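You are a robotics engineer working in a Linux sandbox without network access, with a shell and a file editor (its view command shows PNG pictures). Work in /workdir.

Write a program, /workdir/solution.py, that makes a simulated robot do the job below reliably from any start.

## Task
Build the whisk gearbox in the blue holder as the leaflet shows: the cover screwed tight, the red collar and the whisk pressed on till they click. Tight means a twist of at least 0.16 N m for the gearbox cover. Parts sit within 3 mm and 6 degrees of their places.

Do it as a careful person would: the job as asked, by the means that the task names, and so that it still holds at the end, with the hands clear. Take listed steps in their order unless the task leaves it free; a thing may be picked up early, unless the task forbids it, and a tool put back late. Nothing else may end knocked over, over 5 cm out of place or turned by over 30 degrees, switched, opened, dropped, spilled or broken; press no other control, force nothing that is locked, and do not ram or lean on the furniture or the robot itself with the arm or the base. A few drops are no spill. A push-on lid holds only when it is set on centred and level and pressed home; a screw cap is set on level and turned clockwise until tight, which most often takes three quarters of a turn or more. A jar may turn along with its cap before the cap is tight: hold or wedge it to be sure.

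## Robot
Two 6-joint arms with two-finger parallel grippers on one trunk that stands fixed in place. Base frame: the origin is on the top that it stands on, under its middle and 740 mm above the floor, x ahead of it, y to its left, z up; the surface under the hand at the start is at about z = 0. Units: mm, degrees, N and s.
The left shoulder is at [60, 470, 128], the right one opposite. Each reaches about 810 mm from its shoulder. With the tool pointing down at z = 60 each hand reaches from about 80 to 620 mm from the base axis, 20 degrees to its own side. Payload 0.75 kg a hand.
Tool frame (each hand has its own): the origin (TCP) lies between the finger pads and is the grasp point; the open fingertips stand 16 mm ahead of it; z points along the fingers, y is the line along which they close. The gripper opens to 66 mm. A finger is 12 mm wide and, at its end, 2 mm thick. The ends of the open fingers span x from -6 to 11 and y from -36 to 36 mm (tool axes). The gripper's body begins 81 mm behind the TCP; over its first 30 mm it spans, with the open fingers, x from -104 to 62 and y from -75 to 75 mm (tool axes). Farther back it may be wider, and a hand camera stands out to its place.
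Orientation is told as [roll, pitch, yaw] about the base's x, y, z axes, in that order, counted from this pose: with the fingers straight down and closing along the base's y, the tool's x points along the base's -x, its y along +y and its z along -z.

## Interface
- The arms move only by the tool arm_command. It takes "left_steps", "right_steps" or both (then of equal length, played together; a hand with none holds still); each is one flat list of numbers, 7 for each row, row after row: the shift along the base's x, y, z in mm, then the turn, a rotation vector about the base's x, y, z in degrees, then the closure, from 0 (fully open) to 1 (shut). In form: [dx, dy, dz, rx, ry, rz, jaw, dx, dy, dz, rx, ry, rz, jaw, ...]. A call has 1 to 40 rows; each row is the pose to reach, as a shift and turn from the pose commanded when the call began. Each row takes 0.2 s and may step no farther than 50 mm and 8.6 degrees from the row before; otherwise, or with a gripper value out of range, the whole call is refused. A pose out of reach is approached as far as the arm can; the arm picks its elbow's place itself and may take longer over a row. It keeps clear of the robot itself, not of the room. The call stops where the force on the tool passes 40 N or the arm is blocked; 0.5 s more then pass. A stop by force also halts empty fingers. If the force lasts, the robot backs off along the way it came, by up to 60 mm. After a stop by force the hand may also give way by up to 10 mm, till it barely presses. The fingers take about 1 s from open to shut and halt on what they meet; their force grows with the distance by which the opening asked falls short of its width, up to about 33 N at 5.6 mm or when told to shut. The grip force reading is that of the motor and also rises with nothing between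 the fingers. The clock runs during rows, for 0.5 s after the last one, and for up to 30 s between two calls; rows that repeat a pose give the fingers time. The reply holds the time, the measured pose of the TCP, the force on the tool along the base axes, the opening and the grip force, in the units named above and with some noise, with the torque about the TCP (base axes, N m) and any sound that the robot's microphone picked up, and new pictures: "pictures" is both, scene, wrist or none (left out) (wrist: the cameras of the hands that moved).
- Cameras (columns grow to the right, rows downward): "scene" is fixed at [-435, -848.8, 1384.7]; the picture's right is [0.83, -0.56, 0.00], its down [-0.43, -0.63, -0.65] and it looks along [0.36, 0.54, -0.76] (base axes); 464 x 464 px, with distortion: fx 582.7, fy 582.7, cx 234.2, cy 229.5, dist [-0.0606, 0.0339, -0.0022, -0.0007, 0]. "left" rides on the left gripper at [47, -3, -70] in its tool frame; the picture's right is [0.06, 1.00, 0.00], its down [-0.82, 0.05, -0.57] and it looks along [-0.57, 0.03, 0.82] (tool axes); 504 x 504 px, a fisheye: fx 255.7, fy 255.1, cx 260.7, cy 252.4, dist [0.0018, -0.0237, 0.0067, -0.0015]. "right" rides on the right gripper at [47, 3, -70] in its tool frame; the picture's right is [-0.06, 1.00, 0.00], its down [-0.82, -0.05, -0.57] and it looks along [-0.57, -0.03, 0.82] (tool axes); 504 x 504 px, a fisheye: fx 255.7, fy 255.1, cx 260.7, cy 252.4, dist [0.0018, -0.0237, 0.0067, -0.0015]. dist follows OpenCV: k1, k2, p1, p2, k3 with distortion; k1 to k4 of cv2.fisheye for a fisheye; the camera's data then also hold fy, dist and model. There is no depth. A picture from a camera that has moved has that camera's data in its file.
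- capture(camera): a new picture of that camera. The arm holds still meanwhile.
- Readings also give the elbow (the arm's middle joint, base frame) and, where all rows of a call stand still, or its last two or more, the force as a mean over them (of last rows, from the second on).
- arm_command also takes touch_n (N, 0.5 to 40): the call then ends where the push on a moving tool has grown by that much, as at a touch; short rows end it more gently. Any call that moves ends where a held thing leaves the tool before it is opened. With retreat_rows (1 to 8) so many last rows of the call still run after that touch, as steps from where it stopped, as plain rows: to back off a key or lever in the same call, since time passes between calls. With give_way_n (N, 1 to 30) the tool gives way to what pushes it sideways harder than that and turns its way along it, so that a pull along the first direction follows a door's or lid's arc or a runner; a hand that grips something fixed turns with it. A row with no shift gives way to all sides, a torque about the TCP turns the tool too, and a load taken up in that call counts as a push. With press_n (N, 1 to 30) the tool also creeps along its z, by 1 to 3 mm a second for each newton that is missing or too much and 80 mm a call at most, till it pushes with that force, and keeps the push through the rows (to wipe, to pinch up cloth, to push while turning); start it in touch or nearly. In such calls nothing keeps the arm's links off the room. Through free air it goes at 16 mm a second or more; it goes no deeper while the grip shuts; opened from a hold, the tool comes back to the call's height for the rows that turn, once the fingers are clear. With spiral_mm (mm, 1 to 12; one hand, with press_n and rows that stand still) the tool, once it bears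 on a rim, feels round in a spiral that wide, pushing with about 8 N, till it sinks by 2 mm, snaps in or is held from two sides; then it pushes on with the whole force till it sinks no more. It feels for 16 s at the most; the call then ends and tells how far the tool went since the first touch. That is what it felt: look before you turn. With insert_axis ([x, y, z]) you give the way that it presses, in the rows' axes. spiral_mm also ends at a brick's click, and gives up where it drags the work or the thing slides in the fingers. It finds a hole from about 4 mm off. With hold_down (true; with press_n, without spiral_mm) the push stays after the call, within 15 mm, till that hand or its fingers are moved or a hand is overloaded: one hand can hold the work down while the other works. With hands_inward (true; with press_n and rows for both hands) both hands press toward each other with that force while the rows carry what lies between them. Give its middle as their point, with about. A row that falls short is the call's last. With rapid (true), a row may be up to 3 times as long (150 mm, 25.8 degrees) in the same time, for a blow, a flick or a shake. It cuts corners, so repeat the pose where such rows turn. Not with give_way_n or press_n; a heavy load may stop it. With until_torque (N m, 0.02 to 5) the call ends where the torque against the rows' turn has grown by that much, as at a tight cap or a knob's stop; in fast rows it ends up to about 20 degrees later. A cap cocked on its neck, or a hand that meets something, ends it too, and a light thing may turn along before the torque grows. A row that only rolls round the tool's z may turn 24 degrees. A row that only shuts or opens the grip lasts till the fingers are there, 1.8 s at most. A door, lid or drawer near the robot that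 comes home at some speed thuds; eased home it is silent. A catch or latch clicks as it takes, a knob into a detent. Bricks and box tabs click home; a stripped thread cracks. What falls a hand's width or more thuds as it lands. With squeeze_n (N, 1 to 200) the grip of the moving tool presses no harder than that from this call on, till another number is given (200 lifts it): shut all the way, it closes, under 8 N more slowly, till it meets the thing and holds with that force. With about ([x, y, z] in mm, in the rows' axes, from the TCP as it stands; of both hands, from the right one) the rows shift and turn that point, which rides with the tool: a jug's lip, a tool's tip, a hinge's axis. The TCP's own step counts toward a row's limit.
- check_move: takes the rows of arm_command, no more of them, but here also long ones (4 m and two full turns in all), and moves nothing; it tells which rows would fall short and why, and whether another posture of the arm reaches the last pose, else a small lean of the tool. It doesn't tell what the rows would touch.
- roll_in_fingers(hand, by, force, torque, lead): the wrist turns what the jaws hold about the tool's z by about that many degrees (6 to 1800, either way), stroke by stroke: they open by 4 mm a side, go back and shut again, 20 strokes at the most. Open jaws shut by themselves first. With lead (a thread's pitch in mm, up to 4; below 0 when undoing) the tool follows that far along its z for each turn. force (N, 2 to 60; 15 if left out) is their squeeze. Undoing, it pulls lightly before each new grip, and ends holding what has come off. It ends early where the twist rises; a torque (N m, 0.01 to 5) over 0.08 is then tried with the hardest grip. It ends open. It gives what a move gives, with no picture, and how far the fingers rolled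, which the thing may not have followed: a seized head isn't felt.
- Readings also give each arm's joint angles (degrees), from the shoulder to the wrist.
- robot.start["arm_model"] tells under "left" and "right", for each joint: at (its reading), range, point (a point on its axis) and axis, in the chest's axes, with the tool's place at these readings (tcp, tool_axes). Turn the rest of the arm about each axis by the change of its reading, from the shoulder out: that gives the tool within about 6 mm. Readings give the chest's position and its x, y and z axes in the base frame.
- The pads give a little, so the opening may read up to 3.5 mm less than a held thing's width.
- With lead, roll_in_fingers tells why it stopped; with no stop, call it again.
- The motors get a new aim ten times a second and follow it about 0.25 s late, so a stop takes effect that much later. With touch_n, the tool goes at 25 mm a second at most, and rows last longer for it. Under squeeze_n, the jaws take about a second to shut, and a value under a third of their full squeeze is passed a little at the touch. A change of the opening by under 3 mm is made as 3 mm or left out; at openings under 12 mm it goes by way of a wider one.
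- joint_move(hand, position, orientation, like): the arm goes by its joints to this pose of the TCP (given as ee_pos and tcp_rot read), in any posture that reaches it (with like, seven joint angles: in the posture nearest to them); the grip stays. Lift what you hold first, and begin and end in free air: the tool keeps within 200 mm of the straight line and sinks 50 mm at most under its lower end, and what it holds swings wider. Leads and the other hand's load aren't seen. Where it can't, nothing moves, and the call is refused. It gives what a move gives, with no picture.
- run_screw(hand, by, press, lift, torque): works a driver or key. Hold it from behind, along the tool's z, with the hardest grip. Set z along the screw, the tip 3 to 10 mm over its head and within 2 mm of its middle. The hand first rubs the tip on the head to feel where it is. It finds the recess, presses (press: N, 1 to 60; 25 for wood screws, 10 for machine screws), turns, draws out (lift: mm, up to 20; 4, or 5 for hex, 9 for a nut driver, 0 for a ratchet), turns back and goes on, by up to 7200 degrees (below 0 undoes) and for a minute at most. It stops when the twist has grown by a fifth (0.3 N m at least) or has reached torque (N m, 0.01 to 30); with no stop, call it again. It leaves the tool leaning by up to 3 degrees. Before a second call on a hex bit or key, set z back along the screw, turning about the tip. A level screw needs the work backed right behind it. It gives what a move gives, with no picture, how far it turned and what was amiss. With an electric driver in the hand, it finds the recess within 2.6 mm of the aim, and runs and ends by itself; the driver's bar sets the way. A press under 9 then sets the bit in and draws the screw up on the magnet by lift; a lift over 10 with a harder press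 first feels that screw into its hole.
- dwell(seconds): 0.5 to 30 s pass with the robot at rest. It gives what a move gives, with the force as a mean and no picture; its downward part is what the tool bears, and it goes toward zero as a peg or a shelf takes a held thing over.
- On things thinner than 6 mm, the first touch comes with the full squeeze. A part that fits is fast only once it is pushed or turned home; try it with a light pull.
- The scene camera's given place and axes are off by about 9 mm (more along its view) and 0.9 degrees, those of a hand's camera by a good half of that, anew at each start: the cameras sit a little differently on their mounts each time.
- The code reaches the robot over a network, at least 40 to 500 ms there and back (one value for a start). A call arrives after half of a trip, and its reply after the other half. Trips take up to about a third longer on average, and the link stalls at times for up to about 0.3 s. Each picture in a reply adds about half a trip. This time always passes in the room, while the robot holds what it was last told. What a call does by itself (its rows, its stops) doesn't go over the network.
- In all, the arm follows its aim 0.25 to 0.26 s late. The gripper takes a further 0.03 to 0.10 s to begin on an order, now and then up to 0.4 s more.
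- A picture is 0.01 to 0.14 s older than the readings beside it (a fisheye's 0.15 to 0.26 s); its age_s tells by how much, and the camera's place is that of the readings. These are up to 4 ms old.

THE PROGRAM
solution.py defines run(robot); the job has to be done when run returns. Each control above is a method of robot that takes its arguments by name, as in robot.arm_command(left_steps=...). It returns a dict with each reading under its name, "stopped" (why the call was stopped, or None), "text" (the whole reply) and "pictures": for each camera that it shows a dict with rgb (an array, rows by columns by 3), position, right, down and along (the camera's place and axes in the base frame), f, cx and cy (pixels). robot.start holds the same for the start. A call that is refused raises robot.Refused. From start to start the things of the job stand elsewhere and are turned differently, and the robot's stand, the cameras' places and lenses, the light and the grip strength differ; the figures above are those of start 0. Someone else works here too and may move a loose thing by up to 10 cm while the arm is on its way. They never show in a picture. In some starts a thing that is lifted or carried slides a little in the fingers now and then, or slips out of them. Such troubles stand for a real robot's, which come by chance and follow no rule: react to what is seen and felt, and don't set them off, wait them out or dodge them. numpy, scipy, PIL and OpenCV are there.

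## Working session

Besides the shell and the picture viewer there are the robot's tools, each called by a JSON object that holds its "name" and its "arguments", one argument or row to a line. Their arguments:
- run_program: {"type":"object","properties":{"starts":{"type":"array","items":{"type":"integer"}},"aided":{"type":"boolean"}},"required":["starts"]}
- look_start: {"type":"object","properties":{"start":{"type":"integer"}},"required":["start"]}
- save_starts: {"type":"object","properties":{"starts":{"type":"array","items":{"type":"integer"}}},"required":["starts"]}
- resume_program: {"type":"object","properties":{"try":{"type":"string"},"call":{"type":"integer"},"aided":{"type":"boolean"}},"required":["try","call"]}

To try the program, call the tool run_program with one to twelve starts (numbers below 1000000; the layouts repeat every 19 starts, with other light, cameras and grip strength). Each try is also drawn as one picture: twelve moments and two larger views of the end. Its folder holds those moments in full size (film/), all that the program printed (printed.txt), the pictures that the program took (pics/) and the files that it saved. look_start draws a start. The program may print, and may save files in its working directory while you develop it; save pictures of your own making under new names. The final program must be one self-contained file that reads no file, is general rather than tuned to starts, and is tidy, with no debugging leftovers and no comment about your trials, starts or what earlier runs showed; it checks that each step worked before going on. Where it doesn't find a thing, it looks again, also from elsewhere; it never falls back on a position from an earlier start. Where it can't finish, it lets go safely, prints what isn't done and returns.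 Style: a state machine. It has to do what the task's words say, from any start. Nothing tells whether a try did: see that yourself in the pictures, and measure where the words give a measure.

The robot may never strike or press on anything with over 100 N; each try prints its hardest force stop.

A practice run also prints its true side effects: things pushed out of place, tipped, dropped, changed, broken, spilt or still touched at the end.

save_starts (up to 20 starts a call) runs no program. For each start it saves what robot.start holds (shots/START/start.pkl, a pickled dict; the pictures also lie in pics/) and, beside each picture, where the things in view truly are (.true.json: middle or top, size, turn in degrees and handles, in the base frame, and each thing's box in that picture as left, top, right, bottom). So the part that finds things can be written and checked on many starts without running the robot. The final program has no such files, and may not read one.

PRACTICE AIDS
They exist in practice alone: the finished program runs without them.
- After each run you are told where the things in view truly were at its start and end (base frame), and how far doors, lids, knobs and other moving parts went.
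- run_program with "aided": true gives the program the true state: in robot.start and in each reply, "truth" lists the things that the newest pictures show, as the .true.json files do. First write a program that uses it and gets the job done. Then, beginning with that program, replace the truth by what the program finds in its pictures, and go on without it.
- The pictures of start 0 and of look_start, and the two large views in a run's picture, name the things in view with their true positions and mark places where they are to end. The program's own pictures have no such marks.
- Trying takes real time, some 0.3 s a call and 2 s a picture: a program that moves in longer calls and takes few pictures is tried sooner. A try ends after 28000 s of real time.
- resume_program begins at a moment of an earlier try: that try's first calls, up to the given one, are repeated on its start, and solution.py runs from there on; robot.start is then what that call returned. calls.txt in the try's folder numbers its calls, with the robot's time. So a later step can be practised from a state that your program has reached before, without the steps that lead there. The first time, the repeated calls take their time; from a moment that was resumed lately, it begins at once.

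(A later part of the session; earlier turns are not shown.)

```bash
cd /workdir; wc -l src/*.py dev/*.py
```

```text
   179 src/10_geometry.py
   189 src/20_camera.py
   239 src/30_calibration.py
   200 src/40_arm.py
    79 src/45_map.py
   256 src/50_parts.py
    69 src/55_kit.py
   168 src/60_bench.py
   454 src/70_build.py
    73 dev/ba.py
    32 dev/ba2.py
    44 dev/ba3.py
    32 dev/base.py
    32 dev/cam.py
    22 dev/col.py
    23 dev/collect.py
    18 dev/e1.py
    33 dev/e2.py
    26 dev/e3.py
    45 dev/e4.py
    35 dev/e5.py
     5 dev/ed.py
    45 dev/edges.py
    36 dev/fing.py
    29 dev/hook.py
    33 dev/kin.py
    30 dev/load.py
    26 dev/model.py
    19 dev/mot.py
    20 dev/plot.py
    43 dev/replay.py
    14 dev/sheet.py
    10 dev/show.py
    17 dev/sm.py
    29 dev/t_cal.py
    31 dev/t_col.py
    26 dev/t_cov.py
    28 dev/t_dim.py
    13 dev/t_dim2.py
     6 dev/t_find.py
    16 dev/t_hold.py
    11 dev/t_lay.py
    17 dev/t_map.py
     9 dev/t_mot.py
    21 dev/t_mot2.py
    13 dev/t_mot3.py
    18 dev/t_parts.py
    14 dev/t_tint.py
     4 dev/t_tray.py
    11 dev/tr.py
    65 dev/trace.py
    78 dev/x1.py
    24 dev/x2.py
    11 dev/x3.py
    36 dev/x4.py
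    15 dev/x5.py
    10 dev/y1.py
  3081 total
```

```bash
cd /workdir; cat src/10_geometry.py src/20_camera.py
```

```text
"""Builds the whisk gearbox in the blue holder, in the order of the leaflet.

The arms' readings are some millimetres and degrees off, so every picture of a hand camera is
also used to calibrate that arm against the fingers, the holder and the trays. Lengths are in
mm and angles in degrees.
"""
import copy
import functools

import cv2
import numpy as np

RAD = np.pi / 180
X, Y, Z = np.eye(3)


def turn(vector):
    """The rotation matrix of a rotation vector."""
    return cv2.Rodrigues(np.asarray(vector, float) * RAD)[0]


def turn_vector(matrix):
    return cv2.Rodrigues(np.ascontiguousarray(matrix))[0].ravel() / RAD


def tool_axes(yaw, pitch=0.0, roll=0.0):
    """The tool's axes for an orientation as the robot tells it."""
    return turn(yaw * Z) @ turn(pitch * Y) @ turn(roll * X) @ np.diag([-1.0, 1.0, -1.0])


def unit(vector):
    return vector / (np.linalg.norm(vector, axis=-1, keepdims=True) + 1e-12)


def length(vector):
    return np.linalg.norm(vector, axis=-1)


def dot(a, b):
    return (a * b).sum(-1)


def wrap(angle, period=360.0):
    return (angle + period / 2) % period - period / 2


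def heading(vector):
    return np.arctan2(vector[..., 1], vector[..., 0]) / RAD


def towards(angle):
    """The level unit vector of a heading."""
    angle = np.asarray(angle, float) * RAD
    return np.stack([np.cos(angle), np.sin(angle), 0 * angle], -1)


def turn_onto(a, b):
    """The least rotation that takes unit vector a to unit vector b."""
    axis = np.cross(a, b)
    return turn(unit(axis) * np.arctan2(length(axis), a @ b) / RAD)


class Pose:
    """A place p with axes R; calling it carries points from its own frame to the outer one."""

    def __init__(self, p, axes=None):
        self.p = np.array(p, float)
        self.R = np.eye(3) if axes is None else axes

    def __call__(self, points):
        return np.asarray(points, float) @ self.R.T + self.p

    def __matmul__(self, other):
        return Pose(self(other.p), self.R @ other.R)

    def __add__(self, shift):
        return Pose(self.p + shift, self.R)

    def inverse(self):
        return Pose(-self.R.T @ self.p, self.R.T)

    def gap(self, other):
        """Shift and rotation vector from this pose to the other."""
        return np.r_[other.p - self.p, turn_vector(other.R @ self.R.T)]

    def moved(self, gap):
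        return Pose(self.p + gap[:3], turn(gap[3:]) @ self.R)

    def at_height(self, z):
        return Pose([self.p[0], self.p[1], z], self.R)


def is_upright(pose):
    return pose.R[2, 2] > 0.9


def spun(pose, angle):
    """The pose turned about its own z."""
    return Pose(pose.p, pose.R @ turn(angle * Z))


class Chain:
    """Kinematics of one arm."""

    JOINTS = [0, 1, 3, 4, 5, 6]

    def __init__(self, start, side):
        model = start['arm_model'][side]
        chest = Pose(start['chest position'], np.array(start['chest axes']).T)
        self.zero = np.array(model['at'])[self.JOINTS]
        self.limits = np.array(model['range'])[self.JOINTS]
        self.points = chest(np.array(model['point'])[self.JOINTS])
        self.axes = unit(np.array(model['axis'])[self.JOINTS] @ chest.R.T)
        self.tool = chest @ Pose(model['tcp'], turn(turn_vector(np.array(model['tool_axes']).T)))
        self.shoulder = self.points[1]

    def links(self, joints):
        """The tool's pose, and a point on each joint's axis with that axis."""
        rotation, shift, points, axes = np.eye(3), np.zeros(3), [], []
        for point, axis, angle in zip(self.points, self.axes, joints - self.zero):
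            points.append(rotation @ point + shift)
            axes.append(rotation @ axis)
            rotation = rotation @ turn(axis * angle)
            shift = points[-1] - rotation @ point
        return Pose(shift, rotation) @ self.tool, np.array(points), np.array(axes)

    def forward(self, joints):
        return self.links(joints)[0]

    def solve(self, goal, seed):
        """The joint angles nearest to the seed that reach the goal, or None."""
        joints = np.array(seed, float)
        for _ in range(20):
            pose, points, axes = self.links(joints)
            error = pose.gap(goal)
            if np.abs(error).max() < 0.01:
                return joints
            slope = np.vstack([np.cross(axes, pose.p - points).T * RAD, axes.T])
            step = np.linalg.solve(slope.T @ slope + 1e-4 * np.eye(6), slope.T @ error)
            joints += step * min(1.0, 25 / np.abs(step[:5]).max())
        return None

    def reach(self, goal):
        """The joint angles for the goal with the elbow up and the wrist bent its usual way, or None."""
        seed = self.zero.copy()
        seed[0] += self.axes[0][2] * wrap(heading(goal.p - self.shoulder) - heading(self.tool.p - self.shoulder))
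        joints = self.solve(goal, seed)
        if joints is None:
            return None
        if wrap(joints[4]) < 0:
            joints[3:] = joints[3] + 180, -joints[4], joints[5] + 180
        joints = wrap(joints)
        return joints if (joints > self.limits[:, 0] + 6).all() and (joints < self.limits[:, 1] - 6).all() else None

    def sweep(self, first, last, pace):
        """Poses on the way by the joints from first to last, about pace mm apart."""
        coarse = [self.forward(joints) for joints in np.linspace(first, last, 7)]
        gaps = np.array([a.gap(b) for a, b in zip(coarse, coarse[1:])])
        count = int(np.ceil(6 * max(length(gaps[:, :3]).max() / pace, length(gaps[:, 3:]).max() / 6.5, 1 / 6)))
        return [self.forward(joints) for joints in np.linspace(first, last, count + 1)[1:]]


class Obstacle:
    """An upright box with rounded edges that stands on the bench; it may lean along its x."""

    def __init__(self, pose, top, half=(0.0, 0.0), radius=0.0, lean=0.0):
        self.frame, self.top, self.half, self.radius, self.lean = pose.inverse(), top, np.array(half), radius, lean

    def distances(self, points):
        local = self.frame(points)
        local[..., 0] -= self.lean * points[..., 2]
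        beyond = np.abs(local[..., :2]) - self.half
        aside = length(np.maximum(beyond, 0)) + np.minimum(beyond.max(-1), 0) - self.radius
        return np.maximum(aside, points[..., 2] - self.top)


def clearances(points, obstacles):
    """How far the points stay from each obstacle."""
    return np.array([obstacle.distances(points).min() for obstacle in obstacles])
# ---------------------------------------------------------------- pictures and edges

BRIGHT = np.array([1.0, 1.0, 1.0]) / 3
RED = np.array([1.0, -0.5, -0.5])
GREEN = np.array([-0.5, 1.0, -0.5])
BLUE = np.array([-0.5, -0.5, 1.0])
ANY = np.zeros(3)
BENCH = np.array([112.5, 150.0, 131.5])

# Corners of a finger's outline in the tool frame, y counted from half the opening.
FINGER_OUTLINE = np.array([[14.79, 15.85, -15], [9.21, 0.16, 16], [-1.02, -0.04, 15.23], [-21.27, 5.72, -40]])
FINGER_ROOT = np.array([[-29, 7, -62], [-29, 70, -62], [30, 70, -55], [21, 33, -45]])


class Edges:
    """Points on edges, each with its tangent and the colour by which its left side stands out."""

    def __init__(self, points, tangents, colour):
        self.points, self.tangents = points, tangents
        self.colour = np.broadcast_to(colour, points.shape)

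    @staticmethod
    def circle(radius, z, colour, count=48, centre=(0.0, 0.0)):
        angles = (np.arange(count) + 0.5) * 360 / count
        return Edges(radius * towards(angles) + [centre[0], centre[1], z], towards(angles + 90), colour)

    @staticmethod
    def line(start, end, colour, count, trim=0.0):
        start, end = np.array(start, float), np.array(end, float)
        along = unit(end - start)
        steps = np.linspace(trim, length(end - start) - trim, count)
        return Edges(start + steps[:, None] * along, np.tile(along, (count, 1)), colour)

    @staticmethod
    def rectangle(half_x, half_y, z, colour, count, trim):
        corners = np.array([[1, -1, 1], [1, 1, 1], [-1, 1, 1], [-1, -1, 1]]) * [half_x, half_y, z]
        return Edges.join(*(Edges.line(corners[k - 1], corners[k], colour, count, trim) for k in range(4)))

    @staticmethod
    def join(*many):
        return Edges(*(np.vstack([getattr(e, name) for e in many]) for name in ('points', 'tangents', 'colour')))

    def __getitem__(self, chosen):
        return Edges(self.points[chosen], self.tangents[chosen], self.colour[chosen])

    def __len__(self):
        return len(self.points)

    def placed(self, pose):
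        return Edges(pose(self.points), self.tangents @ pose.R.T, self.colour)

    def wall_seen(self, eye):
        """The sine of the angle under which the wall below each edge point is seen; below 0 it is hidden."""
        return dot(np.cross(self.tangents, Z), unit(eye - self.points))


def behind_cylinder(points, eye, centre, radius, top):
    """Which points an upright cylinder hides from the eye."""
    way = eye - points
    flat, offset = way[:, :2], points[:, :2] - centre[:2]
    limit = np.clip((top - points[:, 2]) / np.maximum(way[:, 2], 1e-6), 0, 1)
    nearest = np.clip(-dot(offset, flat) / (dot(flat, flat) + 1e-9), 0, limit)
    return (length(offset + flat * nearest[:, None]) < radius) & (limit > 0)


def tint(rgb):
    """Colour without its brightness: each channel's logarithm less their mean."""
    logarithm = np.log(rgb.astype(np.float32) + 8)
    return logarithm - logarithm.mean(-1, keepdims=True)


def greenness(rgb):
    """1 on the bare bench, falling to 0 on anything that is not green."""
    shade, bench = tint(rgb), tint(BENCH)
    return np.clip(((shade[..., 1:2] - shade[..., ::2]) / (bench[1] - bench[::2])).min(-1), 0, 1)


def white_balance(rgb):
    """The gains that give the bench in a picture its standard colour."""
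    colours = cv2.blur(rgb, (5, 5)).reshape(-1, 3).astype(np.float32)
    bench = colours[(greenness(colours) > 0.2) & (colours[:, 1] > 70) & (colours[:, 1] > 1.1 * colours[:, 0])]
    return BENCH / np.median(bench, 0) if len(bench) > 5000 else np.ones(3)


class View:
    """One picture of a hand camera, with the camera's pose as far as it is known."""

    def __init__(self, picture, pose, gains):
        self.pose = pose
        self.rgb = (picture['rgb'] * gains).astype(np.float32)
        self.rgb *= white_balance(self.rgb)[1]
        self.smooth = cv2.GaussianBlur(self.rgb, (0, 0), 0.6)
        self.focal = np.array([picture['f'], picture['fy']])
        self.centre = np.array([picture['cx'], picture['cy']])
        self.lens = np.r_[picture['dist'][::-1], 1.0]
        rows, columns = np.mgrid[:self.rgb.shape[0], :self.rgb.shape[1]]
        inside = np.hypot(columns - self.centre[0], rows - self.centre[1]) < 1.07 * self.focal[0]
        inside &= rows < self.centre[1] + 0.72 * self.focal[1]
        self.clear = cv2.erode(inside.astype(np.uint8), np.ones((5, 5)), borderValue=0)

    def project(self, points):
        local = (points - self.pose.p) @ self.pose.R
        radius = length(local[..., :2]) + 1e-9
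        angle = np.minimum(np.arctan2(radius, local[..., 2]), 1.4)
        scale = angle * np.polyval(self.lens, angle ** 2) / radius
        return local[..., :2] * scale[..., None] * self.focal + self.centre

    def rays(self, pixels):
        offset = (np.asarray(pixels, float) - self.centre) / self.focal
        angle = radius = length(offset) + 1e-9
        for _ in range(8):
            angle = radius / np.polyval(self.lens, angle ** 2)
        local = np.concatenate([offset * (np.sin(angle) / radius)[..., None], np.cos(angle)[..., None]], -1)
        return local @ self.pose.R.T

    def showing(self, image):
        """This view with another image in place of its picture."""
        other = copy.copy(self)
        other.smooth = image.astype(np.float32)
        return other

    def blurred(self, blur):
        return self.showing(cv2.GaussianBlur(self.rgb, (0, 0), blur))

    def without(self, *hulls):
        """This view with what these hulls hide left out."""
        other = copy.copy(self)
        other.clear = self.clear.copy()
        for hull in hulls:
            other.cover(hull, 2)
        return other

    def cover(self, points, margin=4):
        """Marks the hull of these points as blocking the view."""
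        hull = cv2.convexHull(np.round(self.project(points)).astype(np.int32))
        cv2.fillConvexPoly(self.clear, hull, 0)
        cv2.polylines(self.clear, [hull], True, 0, 2 * margin)

    def is_clear(self, pixels):
        index = np.clip(np.round(pixels).astype(int), 0, np.array(self.clear.shape[::-1]) - 1)
        return self.clear[index[..., 1], index[..., 0]] > 0

    def colours(self, pixels):
        return cv2.remap(self.smooth, pixels.astype(np.float32), None, cv2.INTER_LINEAR, borderMode=cv2.BORDER_REPLICATE)

    def crossing(self, edges):
        """Each edge point's pixel, the way across its edge there, and how fast it goes that way as it moves."""
        pixels = self.project(edges.points)
        across = unit(self.project(edges.points + 0.05 * edges.tangents) - pixels)[:, ::-1] * [-1, 1]
        slope = np.stack([dot(self.project(edges.points + 0.05 * axis) - pixels, across) for axis in (X, Y, Z)], 1)
        return pixels, across, slope / 0.05

    def match(self, edges, reach, least=8.0):
        """Seeks each edge point across its edge, up to reach pixels away.

        Gives the distance to what was found in pixels, the slope as from crossing, and which points were found.
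        """
        pixels, across, slope = self.crossing(edges)
        along = across[:, ::-1] * [1, -1]
        steps = np.arange(-reach - 1.5, reach + 1.51, 0.5)
        track = pixels[:, None] + steps[:, None] * across[:, None]
        profile = sum(self.colours(track + side * along[:, None]) for side in (-1, 0, 1)) / 3
        change, steps = profile[:, :-4] - profile[:, 4:], steps[2:-2]
        strength = np.where(edges.colour.any(1)[:, None], dot(change, edges.colour[:, None]), length(change) / 1.7)
        peaks = (strength[:, 1:-1] >= strength[:, :-2]) & (strength[:, 1:-1] > strength[:, 2:])
        score = np.where(peaks, strength[:, 1:-1] * np.exp(-0.5 * (steps[1:-1] / reach) ** 2), 0)
        best = score.argmax(1) + 1
        before, peak, after = (strength[np.arange(len(best)), best + k] for k in (-1, 0, 1))
        distance = steps[best] + 0.25 * (before - after) / np.minimum(before - 2 * peak + after, -1e-6)
        found = (score.max(1) > 0) & (peak > least)
        return np.where(found, distance, 0.0), slope, found

    def contrast(self, edges, offsets):
        """How well the edges show when shifted by each of the offsets, from -1 to 1."""
        along = 1.5 * self.crossing(edges)[1][:, ::-1] * [1, -1]
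        across, pixels = along[:, ::-1] * [-1, 1], self.project(edges.points + offsets[:, None])
        change, drift = (self.colours(pixels - way) - self.colours(pixels + way) for way in (across, along))
        strength = np.where(edges.colour.any(1), dot(change, edges.colour), length(change) - 1.5 * length(drift))
        clear = self.is_clear(pixels)
        return (np.tanh(strength / 25) * clear).sum(1) / np.maximum(clear.sum(1), len(edges) / 2)

    def visible(self, edges):
        return edges[self.is_clear(self.project(edges.points))]


def edge_weights(distance, found, reach):
    """Weights of edge matches: wary while the search is wide, and deaf to outliers."""
    noise = max(0.5, reach / 4)
    return found / noise ** 2 / (1 + (distance / noise) ** 2)
```

```bash
cd /workdir; cat src/30_calibration.py src/40_arm.py
```

```text
# ---------------------------------------------------------------- fixtures and calibration

class Fixture:
    """A thing that stays in its place and whose edges show where a camera is.

    looks: how it looks from above, as boxes (kind of colour, half x, half y), each painted over the last.
    """

    def __init__(self, belief, name, half, top, colour, looks):
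        self.belief, self.name, self.half, self.top, self.looks = belief, name, np.array(half), top, looks
        self.rim = Edges.rectangle(*half, top, colour, 20, 7)
        self.slot = belief.allot([100.0, 100.0, 100.0])
        self.known = False

    @property
    def pose(self):
        x, y, yaw = self.belief.mean[self.slot]
        return Pose([x, y, 0], turn(yaw * Z))

    def put(self, pose):
        self.belief.reset(self.slot, [*pose.p[:2], heading(pose.R[:, 0])], [40.0, 40.0, 10.0])
        self.known = True

    def covers(self, points, margin=0.0):
        return self.known & (np.abs(self.pose.inverse()(points)[..., :2]) < self.half + margin).all(-1)


class Box(Fixture):
    """A tray, or the block for the whisk; floor is the height at which things lie on it."""

    def __init__(self, belief, name, half, top, floor, colour, looks):
        super().__init__(belief, name, half, top, colour, looks)
        self.floor, self.colour = floor, colour

    def coarse(self, view):
        """The view in which to seek the edges from afar: only what stands out from the bench shows."""
        return view.showing(-60 * greenness(view.smooth)[..., None] * self.colour / (self.colour @ self.colour))

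    def edges(self, eye):
        rim = self.rim.placed(self.pose)
        return rim[(rim.wall_seen(eye) < 0) & (length(rim.points - eye) < 460)]

    def obstacles(self):
        if self.floor == self.top:
            return [Obstacle(self.pose, self.top, self.half)]
        return [Obstacle(self.pose + self.pose.R[:, axis] * side * (self.half[axis] - 3), self.top,
                         np.where(np.arange(2) == axis, 4, self.half)) for axis in (0, 1) for side in (1, -1)]


class Holder(Fixture):
    """The blue block on its plate, with the gear base; built holds the radius and top of what stands on that."""

    PLATE, PLATE_TOP = np.array([37.5, 61.45]), 6.0
    DRUM_RADIUS, DRUM_TOP = 25.65, 36.0
    PINS = 12.6 * towards([0, 120, 240])
    SCREWS = np.array([[x, y, 6.0] for x in (-27, 27) for y in (-54, 54)])

    def __init__(self, belief):
        looks = [('bare', 66, 52), (None, 50, 70), ('blue', 33, 41), (None, 32, 32), ('dark', 15, 15)]
        super().__init__(belief, 'holder', (38.1, 45.95), 20.0, BLUE, looks)
        self.floor = self.top
        plate = Edges.rectangle(*self.PLATE, self.PLATE_TOP, RED + BRIGHT, 16, 3)
        self.plate = plate[np.abs(plate.points[:, 1]) > self.half[1] + 3]
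        drum = Edges.circle(self.DRUM_RADIUS, self.DRUM_TOP, -BLUE - BRIGHT)
        self.drum = drum[np.abs(wrap(heading(drum.points), 120)) > 22]
        self.built = []

    def obstacles(self):
        return [Obstacle(self.pose, self.top, self.half), Obstacle(self.pose, self.PLATE_TOP, self.PLATE),
                Obstacle(self.pose, 27, radius=30), Obstacle(self.pose, self.DRUM_TOP, radius=self.DRUM_RADIUS),
                *(Obstacle(Pose(self.pose(pin)), 46, radius=2) for pin in self.PINS)]

    def coarse(self, view):
        """The view in which to seek the edges from afar: light and shade are taken out."""
        return view.showing(100 * tint(view.smooth))

    def edges(self, eye):
        eye = self.pose.inverse()(eye)
        plate = self.plate[self.plate.wall_seen(eye) < 0.15]
        past_block = plate.points + (eye - plate.points) * (self.top - self.PLATE_TOP) / (eye[2] - self.PLATE_TOP)
        plate = plate[np.abs(past_block[:, 1]) > self.half[1] + 2]
        edges = Edges.join(self.rim[self.rim.wall_seen(eye) < 0.01], plate)
        edges = edges[~behind_cylinder(edges.points, eye, np.zeros(3), 30.5, 27.0)]
        edges = edges[~behind_cylinder(edges.points, eye, np.zeros(3), self.DRUM_RADIUS + 1.5, self.DRUM_TOP + 3)]
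        edges = Edges.join(edges, self.drum[self.drum.wall_seen(eye) < -0.15])
        for radius, top in self.built:
            edges = edges[~behind_cylinder(edges.points, eye, np.zeros(3), radius + 1.5, top)]
        return edges.placed(self.pose)


class Belief:
    """A Gaussian estimate of the arms' errors, the cameras' mounts and the fixtures' places."""

    def __init__(self):
        self.mean, self.spread = np.zeros(0), np.zeros((0, 0))

    def allot(self, deviations):
        slot = slice(len(self.mean), len(self.mean) + len(deviations))
        self.mean = np.pad(self.mean, (0, len(deviations)))
        self.spread = np.pad(self.spread, (0, len(deviations)))
        self.reset(slot, 0.0, deviations)
        return slot

    def reset(self, slot, mean, deviations):
        self.fade(slot, 0.0, deviations)
        self.mean[slot] = mean

    def saved(self):
        return self.mean.copy(), self.spread.copy()

    def restore(self, saved):
        self.mean, self.spread = saved[0].copy(), saved[1].copy()

    def loosen(self, slot, deviations):
        self.spread[slot, slot] += np.diag(np.square(deviations))

    def fade(self, slot, kept, deviations):
        """Lets these values drift back towards zero, keeping a share of what was known."""
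        self.mean[slot] *= kept
        self.spread[slot, :] *= kept
        self.spread[:, slot] *= kept
        self.spread[slot, slot] += np.diag(np.square(deviations)) * (1 - kept ** 2)

    def update(self, measure, reaches):
        """Takes in one picture; measure(reach) gives slopes, distances and weights at the present mean."""
        start, knowledge = self.mean.copy(), np.linalg.inv(self.spread)
        for reach in reaches:
            slope, distance, weight = measure(reach)
            total = knowledge + slope.T @ (slope * weight[:, None])
            self.mean += np.linalg.solve(total, slope.T @ (weight * distance) - knowledge @ (self.mean - start))
        self.spread = np.linalg.inv(total)


class Eye:
    """An arm's hand camera, and what its pictures have told about that arm's errors."""

    WANDER = np.array([0.08, 0.2, 0.2, 0.25, 0.25, 0.2])

    def __init__(self, belief, chain, picture, tool):
        self.belief, self.chain = belief, chain
        self.offset = belief.allot([2.5] * 6)
        self.wander = belief.allot(self.WANDER)
        self.mount = belief.allot([6.0] * 3 + [0.5] * 3)
        axes = np.array([picture['right'], picture['down'], picture['along']]).T
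        self.told_mount = tool.inverse() @ Pose(picture['position'], turn(turn_vector(axes)))
        self.gains = white_balance(picture['rgb'])
        self.last_joints = np.zeros(6)

    def memory(self, joints):
        """The share of the error seen in the last picture that still holds at these joint angles."""
        return np.exp(-length(joints - self.last_joints) / 60)

    def bias(self, joints):
        """True joint angles less read ones."""
        return self.belief.mean[self.offset] + self.memory(joints) * self.belief.mean[self.wander]

    def in_tool(self):
        return self.told_mount.moved(self.belief.mean[self.mount])

    def fit_fingers(self, picture, opening):
        """Finds the camera's place on the hand from the outline of the empty fingers."""
        view, outline = View(picture, self.in_tool(), self.gains), []
        for side in (1, -1):
            corners = ((FINGER_OUTLINE + opening / 2 * Y) * [1, side, 1])
            for start, end, count in zip(corners, corners[1:], (14, 5, 20)):
                ends = (start, end)[::side]
                outline.append(Edges.line(*ends, -BRIGHT, count, 0.1 * length(end - start)))
        outline = Edges.join(*outline)

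        def measure(reach):
            view.pose = self.in_tool()
            distance, slope, found = view.match(outline, reach, 15)
            slopes = np.zeros((len(outline), len(self.belief.mean)))
            slopes[:, self.mount] = -np.hstack([slope, np.cross(outline.points - view.pose.p, slope) * RAD])
            return slopes, distance, edge_weights(distance, found, reach)

        self.belief.update(measure, (25, 20, 15, 10, 6, 4, 3, 2, 2))

    def place(self, view):
        """Gives the view the pose that is now believed."""
        view.tool = self.chain.forward(view.joints + self.bias(view.joints))
        view.pose = view.tool @ self.in_tool()

    def view(self, picture, joints, opening):
        view = View(picture, self.in_tool(), self.gains)
        finger = np.vstack([FINGER_OUTLINE, FINGER_ROOT]) + opening / 2 * Y
        finger = np.linspace(finger, np.roll(finger, 1, 0), 5).reshape(-1, 3)
        for side in (1, -1):
            view.cover(finger * [1, side, 1])
        view.eye, view.joints, view.matched = self, joints, {}
        self.place(view)
        return view

    def learn(self, view, fixtures, hints, load):
        """Fits the fixtures in a view, leaving out those that do not fit.

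        hints: roughly the pixels of some fixtures' rims; load: points in the tool frame that hide them.
        """
        self.belief.fade(self.wander, 0.95 * self.memory(view.joints), self.WANDER)
        self.last_joints = view.joints
        fixtures, before, free = list(fixtures), self.belief.saved(), view.clear.copy()
        if load is not None:
            view.cover(view.tool(load))
        coarse = {fixture: fixture.coarse(view) for fixture in fixtures}

        def measure(reach):
            tool, points, axes = self.chain.links(view.joints + self.bias(view.joints))
            view.pose = tool @ self.in_tool()
            by_joint = np.vstack([np.cross(axes, view.pose.p - points).T * RAD, axes.T])
            rows, view.matched = [(np.zeros((0, len(self.belief.mean))), np.zeros(0), np.zeros(0))], {}
            for fixture in fixtures:
                edges = view.visible(fixture.edges(view.pose.p))
                if reach > 15 and fixture in hints:
                    edges = fixture.rim.placed(fixture.pose)
                    pixels, across, slope = view.crossing(edges)
                    distance, found = dot(hints[fixture] - pixels, across), np.ones(len(edges), bool)
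                elif reach <= 15 and len(edges) >= 12:
                    coarse[fixture].pose = view.pose
                    distance, slope, found = (coarse[fixture] if reach > 3 else view).match(edges, reach)
                else:
                    continue
                by_camera = -np.hstack([slope, np.cross(edges.points - view.pose.p, slope) * RAD])
                slopes = np.zeros((len(edges), len(self.belief.mean)))
                slopes[:, self.offset] = slopes[:, self.wander] = by_camera @ by_joint
                slopes[:, self.mount] = by_camera @ np.kron(np.eye(2), tool.R)
                slopes[:, fixture.slot] = np.c_[slope[:, :2], np.cross(edges.points - fixture.pose.p, slope)[:, 2] * RAD]
                rows.append((slopes, distance, edge_weights(distance, found, reach)))
                view.matched[fixture] = (found & (np.abs(distance) < 1)).mean(), len(edges)
            return tuple(np.concatenate(column) for column in zip(*rows))

        while True:
            self.belief.update(measure, (40, 30, 20, 15, 10, 6, 4, 3, 2, 2)[0 if hints else 4:])
            worst = min(view.matched, key=view.matched.get, default=None)
            if worst is None or view.matched[worst][0] > 0.6:
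                break
            fixtures.remove(worst)
            self.belief.restore(before)
        view.clear = free
        self.place(view)
# ---------------------------------------------------------------- arms

FINGERTIP = np.array([4.1, 0.0, 15.6])
FULL_OPENING = 66.0


class Trouble(Exception):
    """A step did not work out; it may be tried again."""


class OutOfReach(Trouble):
    """No arm can get to a place."""


def hand_outline(opening):
    """Points on the fingers, the gripper's body and the wrist, in the tool frame."""
    z = np.r_[np.arange(16, -20, -4), np.arange(-24, -81, -8)]
    levels = [-81, -45, -15, 0, 16]
    back, front, thickness = (np.interp(z, levels, sizes) for sizes in
                              ([-30, -23, -12.5, -7, -1], [30, 21, 15, 12, 9.3], [42, 33, 16, 9, 2.5]))
    fingers = [np.stack([x, side * (opening / 2 + y), z], 1) for side in (1, -1)
               for x in (back, (back + front) / 2, front) for y in (0 * z, thickness)]
    body = np.stack(np.meshgrid(np.linspace(-104, 62, 9), np.linspace(-75, 75, 8), [-81, -125]), -1).reshape(-1, 3)
    camera = [[x, y, -60] for x in (42, 66) for y in (-20, 0, 20)]
    return np.vstack([*fingers, body, camera, *(Edges.circle(50, z, ANY, 10).points for z in (-160, -200, -240))])


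class Arm:
    """Moves one hand to true poses, allowing for the arm's errors and its joints' friction."""

    MOST_ROWS, MOST_INWARD_SWING, CRUISE = 40, 75.0, 85.0
    DEGREES_PER_NM = np.array([0.15, 0.15, 0.15, 0.3, 0.2, 0.5])

    def __init__(self, robot, side, bench):
        self.robot, self.side, self.bench = robot, side, bench
        self.chain = Chain(robot.start, side)
        self.sign = np.sign(self.chain.shoulder[1])
        self.home = Pose([240, 300 * self.sign, 200], tool_axes(-20 * self.sign))
        self.asked_opening = FULL_OPENING
        self.load = None
        self.read(robot.start)
        self.aims = self.idle_aims()
        self.eye = Eye(bench.belief, self.chain, self.picture, self.chain.forward(self.joints))
        self.eye.fit_fingers(self.picture, self.opening)

    def read(self, reply):
        self.reply, self.picture = reply, (reply.get('pictures') or {}).get(self.side)
        told = Pose(self.reading('ee_pos'), tool_axes(*self.reading('tcp_rot')[::-1]))
        rounded = self.reading('joint angles')[Chain.JOINTS]
        exact = self.chain.solve(told, rounded)
        self.joints = exact if exact is not None and np.abs(exact - rounded).max() < 0.5 else rounded
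        self.opening = float(self.reading('opening'))
        self.bench.clicked |= 'snap' in str(reply.get('heard'))

    def reading(self, name):
        return np.array(self.reply[f'{self.side}_{name}'], float)

    @property
    def true_joints(self):
        return self.joints + self.eye.bias(self.joints)

    @property
    def tool(self):
        return self.chain.forward(self.true_joints)

    def give(self, pose):
        """How far each joint's aim lies from it to bear the weight, and how far it must lead to overcome friction."""
        reach = length((pose.p - self.chain.shoulder)[:2])
        return (np.array([0, -0.0019 * reach, 0, 0, 0, 0]),
                np.array([0.12, max(0.25, 0.0026 * reach - 0.4), 0.37, 0.16, 0.22, 0.14]))

    def idle_aims(self):
        return self.joints + self.give(self.chain.forward(self.joints))[0]

    def line(self, goal, pace, start=None):
        """Poses along the straight way to the goal, at most pace mm apart."""
        start = start or self.tool
        gap = start.gap(goal)
        count = int(np.ceil(max(length(gap[:3]) / pace, length(gap[3:]) / 5, 1)))
        return [start.moved(gap * k / count) for k in range(1, count + 1)]

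    def bend(self, joints):
        """How far each joint's aim must lead for the fingertips to push down with one newton."""
        tool, points, axes = self.chain.links(joints)
        return self.DEGREES_PER_NM * dot(axes, np.cross(tool(FINGERTIP) - points, -Z)) / 1000

    def rows(self, poses, push=0.0):
        """The rows that take the tool through these poses, with the joints' aims and their readings in the last.

        push: the downward force that builds up on the way.
        """
        joints, true, origin, rows = self.joints, self.true_joints, self.chain.forward(self.aims), []
        lead = self.aims - joints - self.give(origin)[0]
        for pose, force in zip(poses, np.minimum(np.linspace(0, 1.4 * push, len(poses)), push)):
            true = self.chain.solve(pose, true)
            if true is None:
                raise Trouble('a place is out of reach')
            following = true - self.eye.bias(true - self.eye.bias(joints))
            sag, play = self.give(pose)
            sag = sag + force * self.bend(true)
            lead = np.clip(np.clip(lead, -play, play) + 12 * (following - joints), -play, play)
            joints = following
            row = np.r_[origin.gap(self.chain.forward(joints + sag + lead)), 1 - self.asked_opening / FULL_OPENING]
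            if rows and length(row[3:6] - rows[-1][3:6]) > 180:
                row[3:6] -= 360 * unit(row[3:6])
            rows.append(row)
        count = int(max(length(rows[0][:3]) / 45, length(rows[0][3:6]) / 8)) + 1
        easing = [np.r_[rows[0][:6] * k / count, rows[0][6]] for k in range(1, count)]
        return np.array(easing + rows), joints + sag + lead, joints

    def steps(self, rows):
        return {f'{self.side}_steps': [float(value) for value in np.ravel(rows)]}

    def follow(self, poses, look=False, rest=1, contact=False, push=0.0, **options):
        """Plays the poses, one a row; with contact, the hand may end pressed against something."""
        while len(poses) + rest + look > self.MOST_ROWS - 1:
            self.follow(poses[:28], rest=0, **options)
            poses = poses[28:]
        rows, aims, expected = self.rows(poses + poses[-1:] * (rest + look), push)
        self.read(self.robot.arm_command(**self.steps(rows), pictures='wrist' if look else 'none', **options))
        error = self.joints - expected
        self.aims = aims if contact else aims + 0.4 * error / max(1.0, np.abs(error).max())
        stopped = self.reply['stopped']
        if stopped:
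            self.aims = self.idle_aims()
            if 'left the tool' in stopped and self.load is None and not contact:
                self.move(poses[-1], 5, look=look)
            elif 'until_torque' not in options or 'torque' not in stopped:
                raise Trouble(stopped)

    def move(self, goal, pace=30.0, **options):
        self.follow(self.line(goal, pace), **options)

    def settle(self, goal, tolerance, pace=4.0):
        """Moves to the goal and corrects till it is within the tolerance along the tool's axes."""
        for _ in range(6):
            self.move(goal, pace)
            if (np.abs((goal.p - self.tool.p) @ goal.R) < tolerance).all():
                return

    def stand(self, look=False, **options):
        """A call whose rows stand still."""
        row = [0, 0, 0, 0, 0, 0, 1 - self.asked_opening / FULL_OPENING]
        self.read(self.robot.arm_command(**self.steps([row] * 3), pictures='wrist' if look else 'none', **options))

    def set_opening(self, opening, squeeze=200, look=False):
        """Works the fingers while the hand stands still."""
        self.asked_opening = min(opening, FULL_OPENING)
        self.stand(look, squeeze_n=squeeze)

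    def look(self, afresh=False):
        """The hand camera's view from where the arm stands; afresh, the fixtures are sought all over it."""
        picture, self.picture = self.picture or self.robot.capture(camera=self.side)['pictures'][self.side], None
        view = self.eye.view(picture, self.joints, self.opening)
        self.bench.learn(view, afresh, self.load)
        return view

    def awkwardness(self, pose, rise=0.0, twist=0.0):
        """How ill the pose, and one as much higher as rise, suit the arm; twist is the wrist's roll wished for."""
        joints = self.chain.reach(pose + rise * Z)
        if joints is None or joints[2] < 18 or (rise and self.chain.reach(pose) is None):
            return np.inf
        swing = joints[0] - self.eye.bias(joints)[0] - self.MOST_INWARD_SWING
        if swing > 0:
            return np.inf
        return (max(0.0, 45 - joints[2]) / 10) ** 2 + max(0.0, swing + 2) ** 2 + ((joints[5] - twist) / 70) ** 2

    def route(self, goal, obstacles):
        """Poses that go up, across as low as is safe, and down to the goal."""
        start, best, least = self.tool, None, np.inf
        outline = hand_outline(max(self.opening, self.asked_opening))
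        outline = outline if self.load is None else np.vstack([outline, self.load])
        for detour in ([], [self.home]):
            for height in np.arange(min(start.p[2], goal.p[2]), 300, 15):
                up, *others = (pose.at_height(max(height, pose.p[2])) for pose in (start, *detour, goal))
                joints = [self.chain.solve(up, self.true_joints)] + [self.chain.reach(pose) for pose in others]
                if any(angles is None for angles in joints) or height / 2 > least:
                    break
                across = [pose for ends in zip(joints, joints[1:]) for pose in self.chain.sweep(*ends, 30)]
                points = np.array([pose(outline) for pose in [up] + across])
                room = clearances(points, obstacles)
                low = max(0.0, self.CRUISE - points[..., 2].min(1).max()) * (length((goal.p - start.p)[:2]) > 60)
                cost = np.square(np.maximum(0, 25 - room)).sum() + height / 2 + 2 * low + 100 * len(detour)
                if room.min() > 2 and cost < least:
                    best, least = self.line(up, 15) + across + self.line(goal, 15, across[-1]), cost
        return best

    def can_follow(self, poses):
        """Whether the robot expects to get through these poses."""
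        rows = self.rows(poses)[0]
        rows = rows[::-(len(rows) // self.MOST_ROWS + 1)][::-1]
        return 'fall short' not in self.robot.check_move(**self.steps(rows))['text']

    def travel(self, goal, obstacles, onward=(), **options):
        """Goes to the goal if there is a way there and on through the onward poses; tells whether it did."""
        poses = self.route(goal, obstacles)
        if poses is None or not self.can_follow(poses + list(onward)):
            return False
        self.follow(poses, **options)
        return True
```

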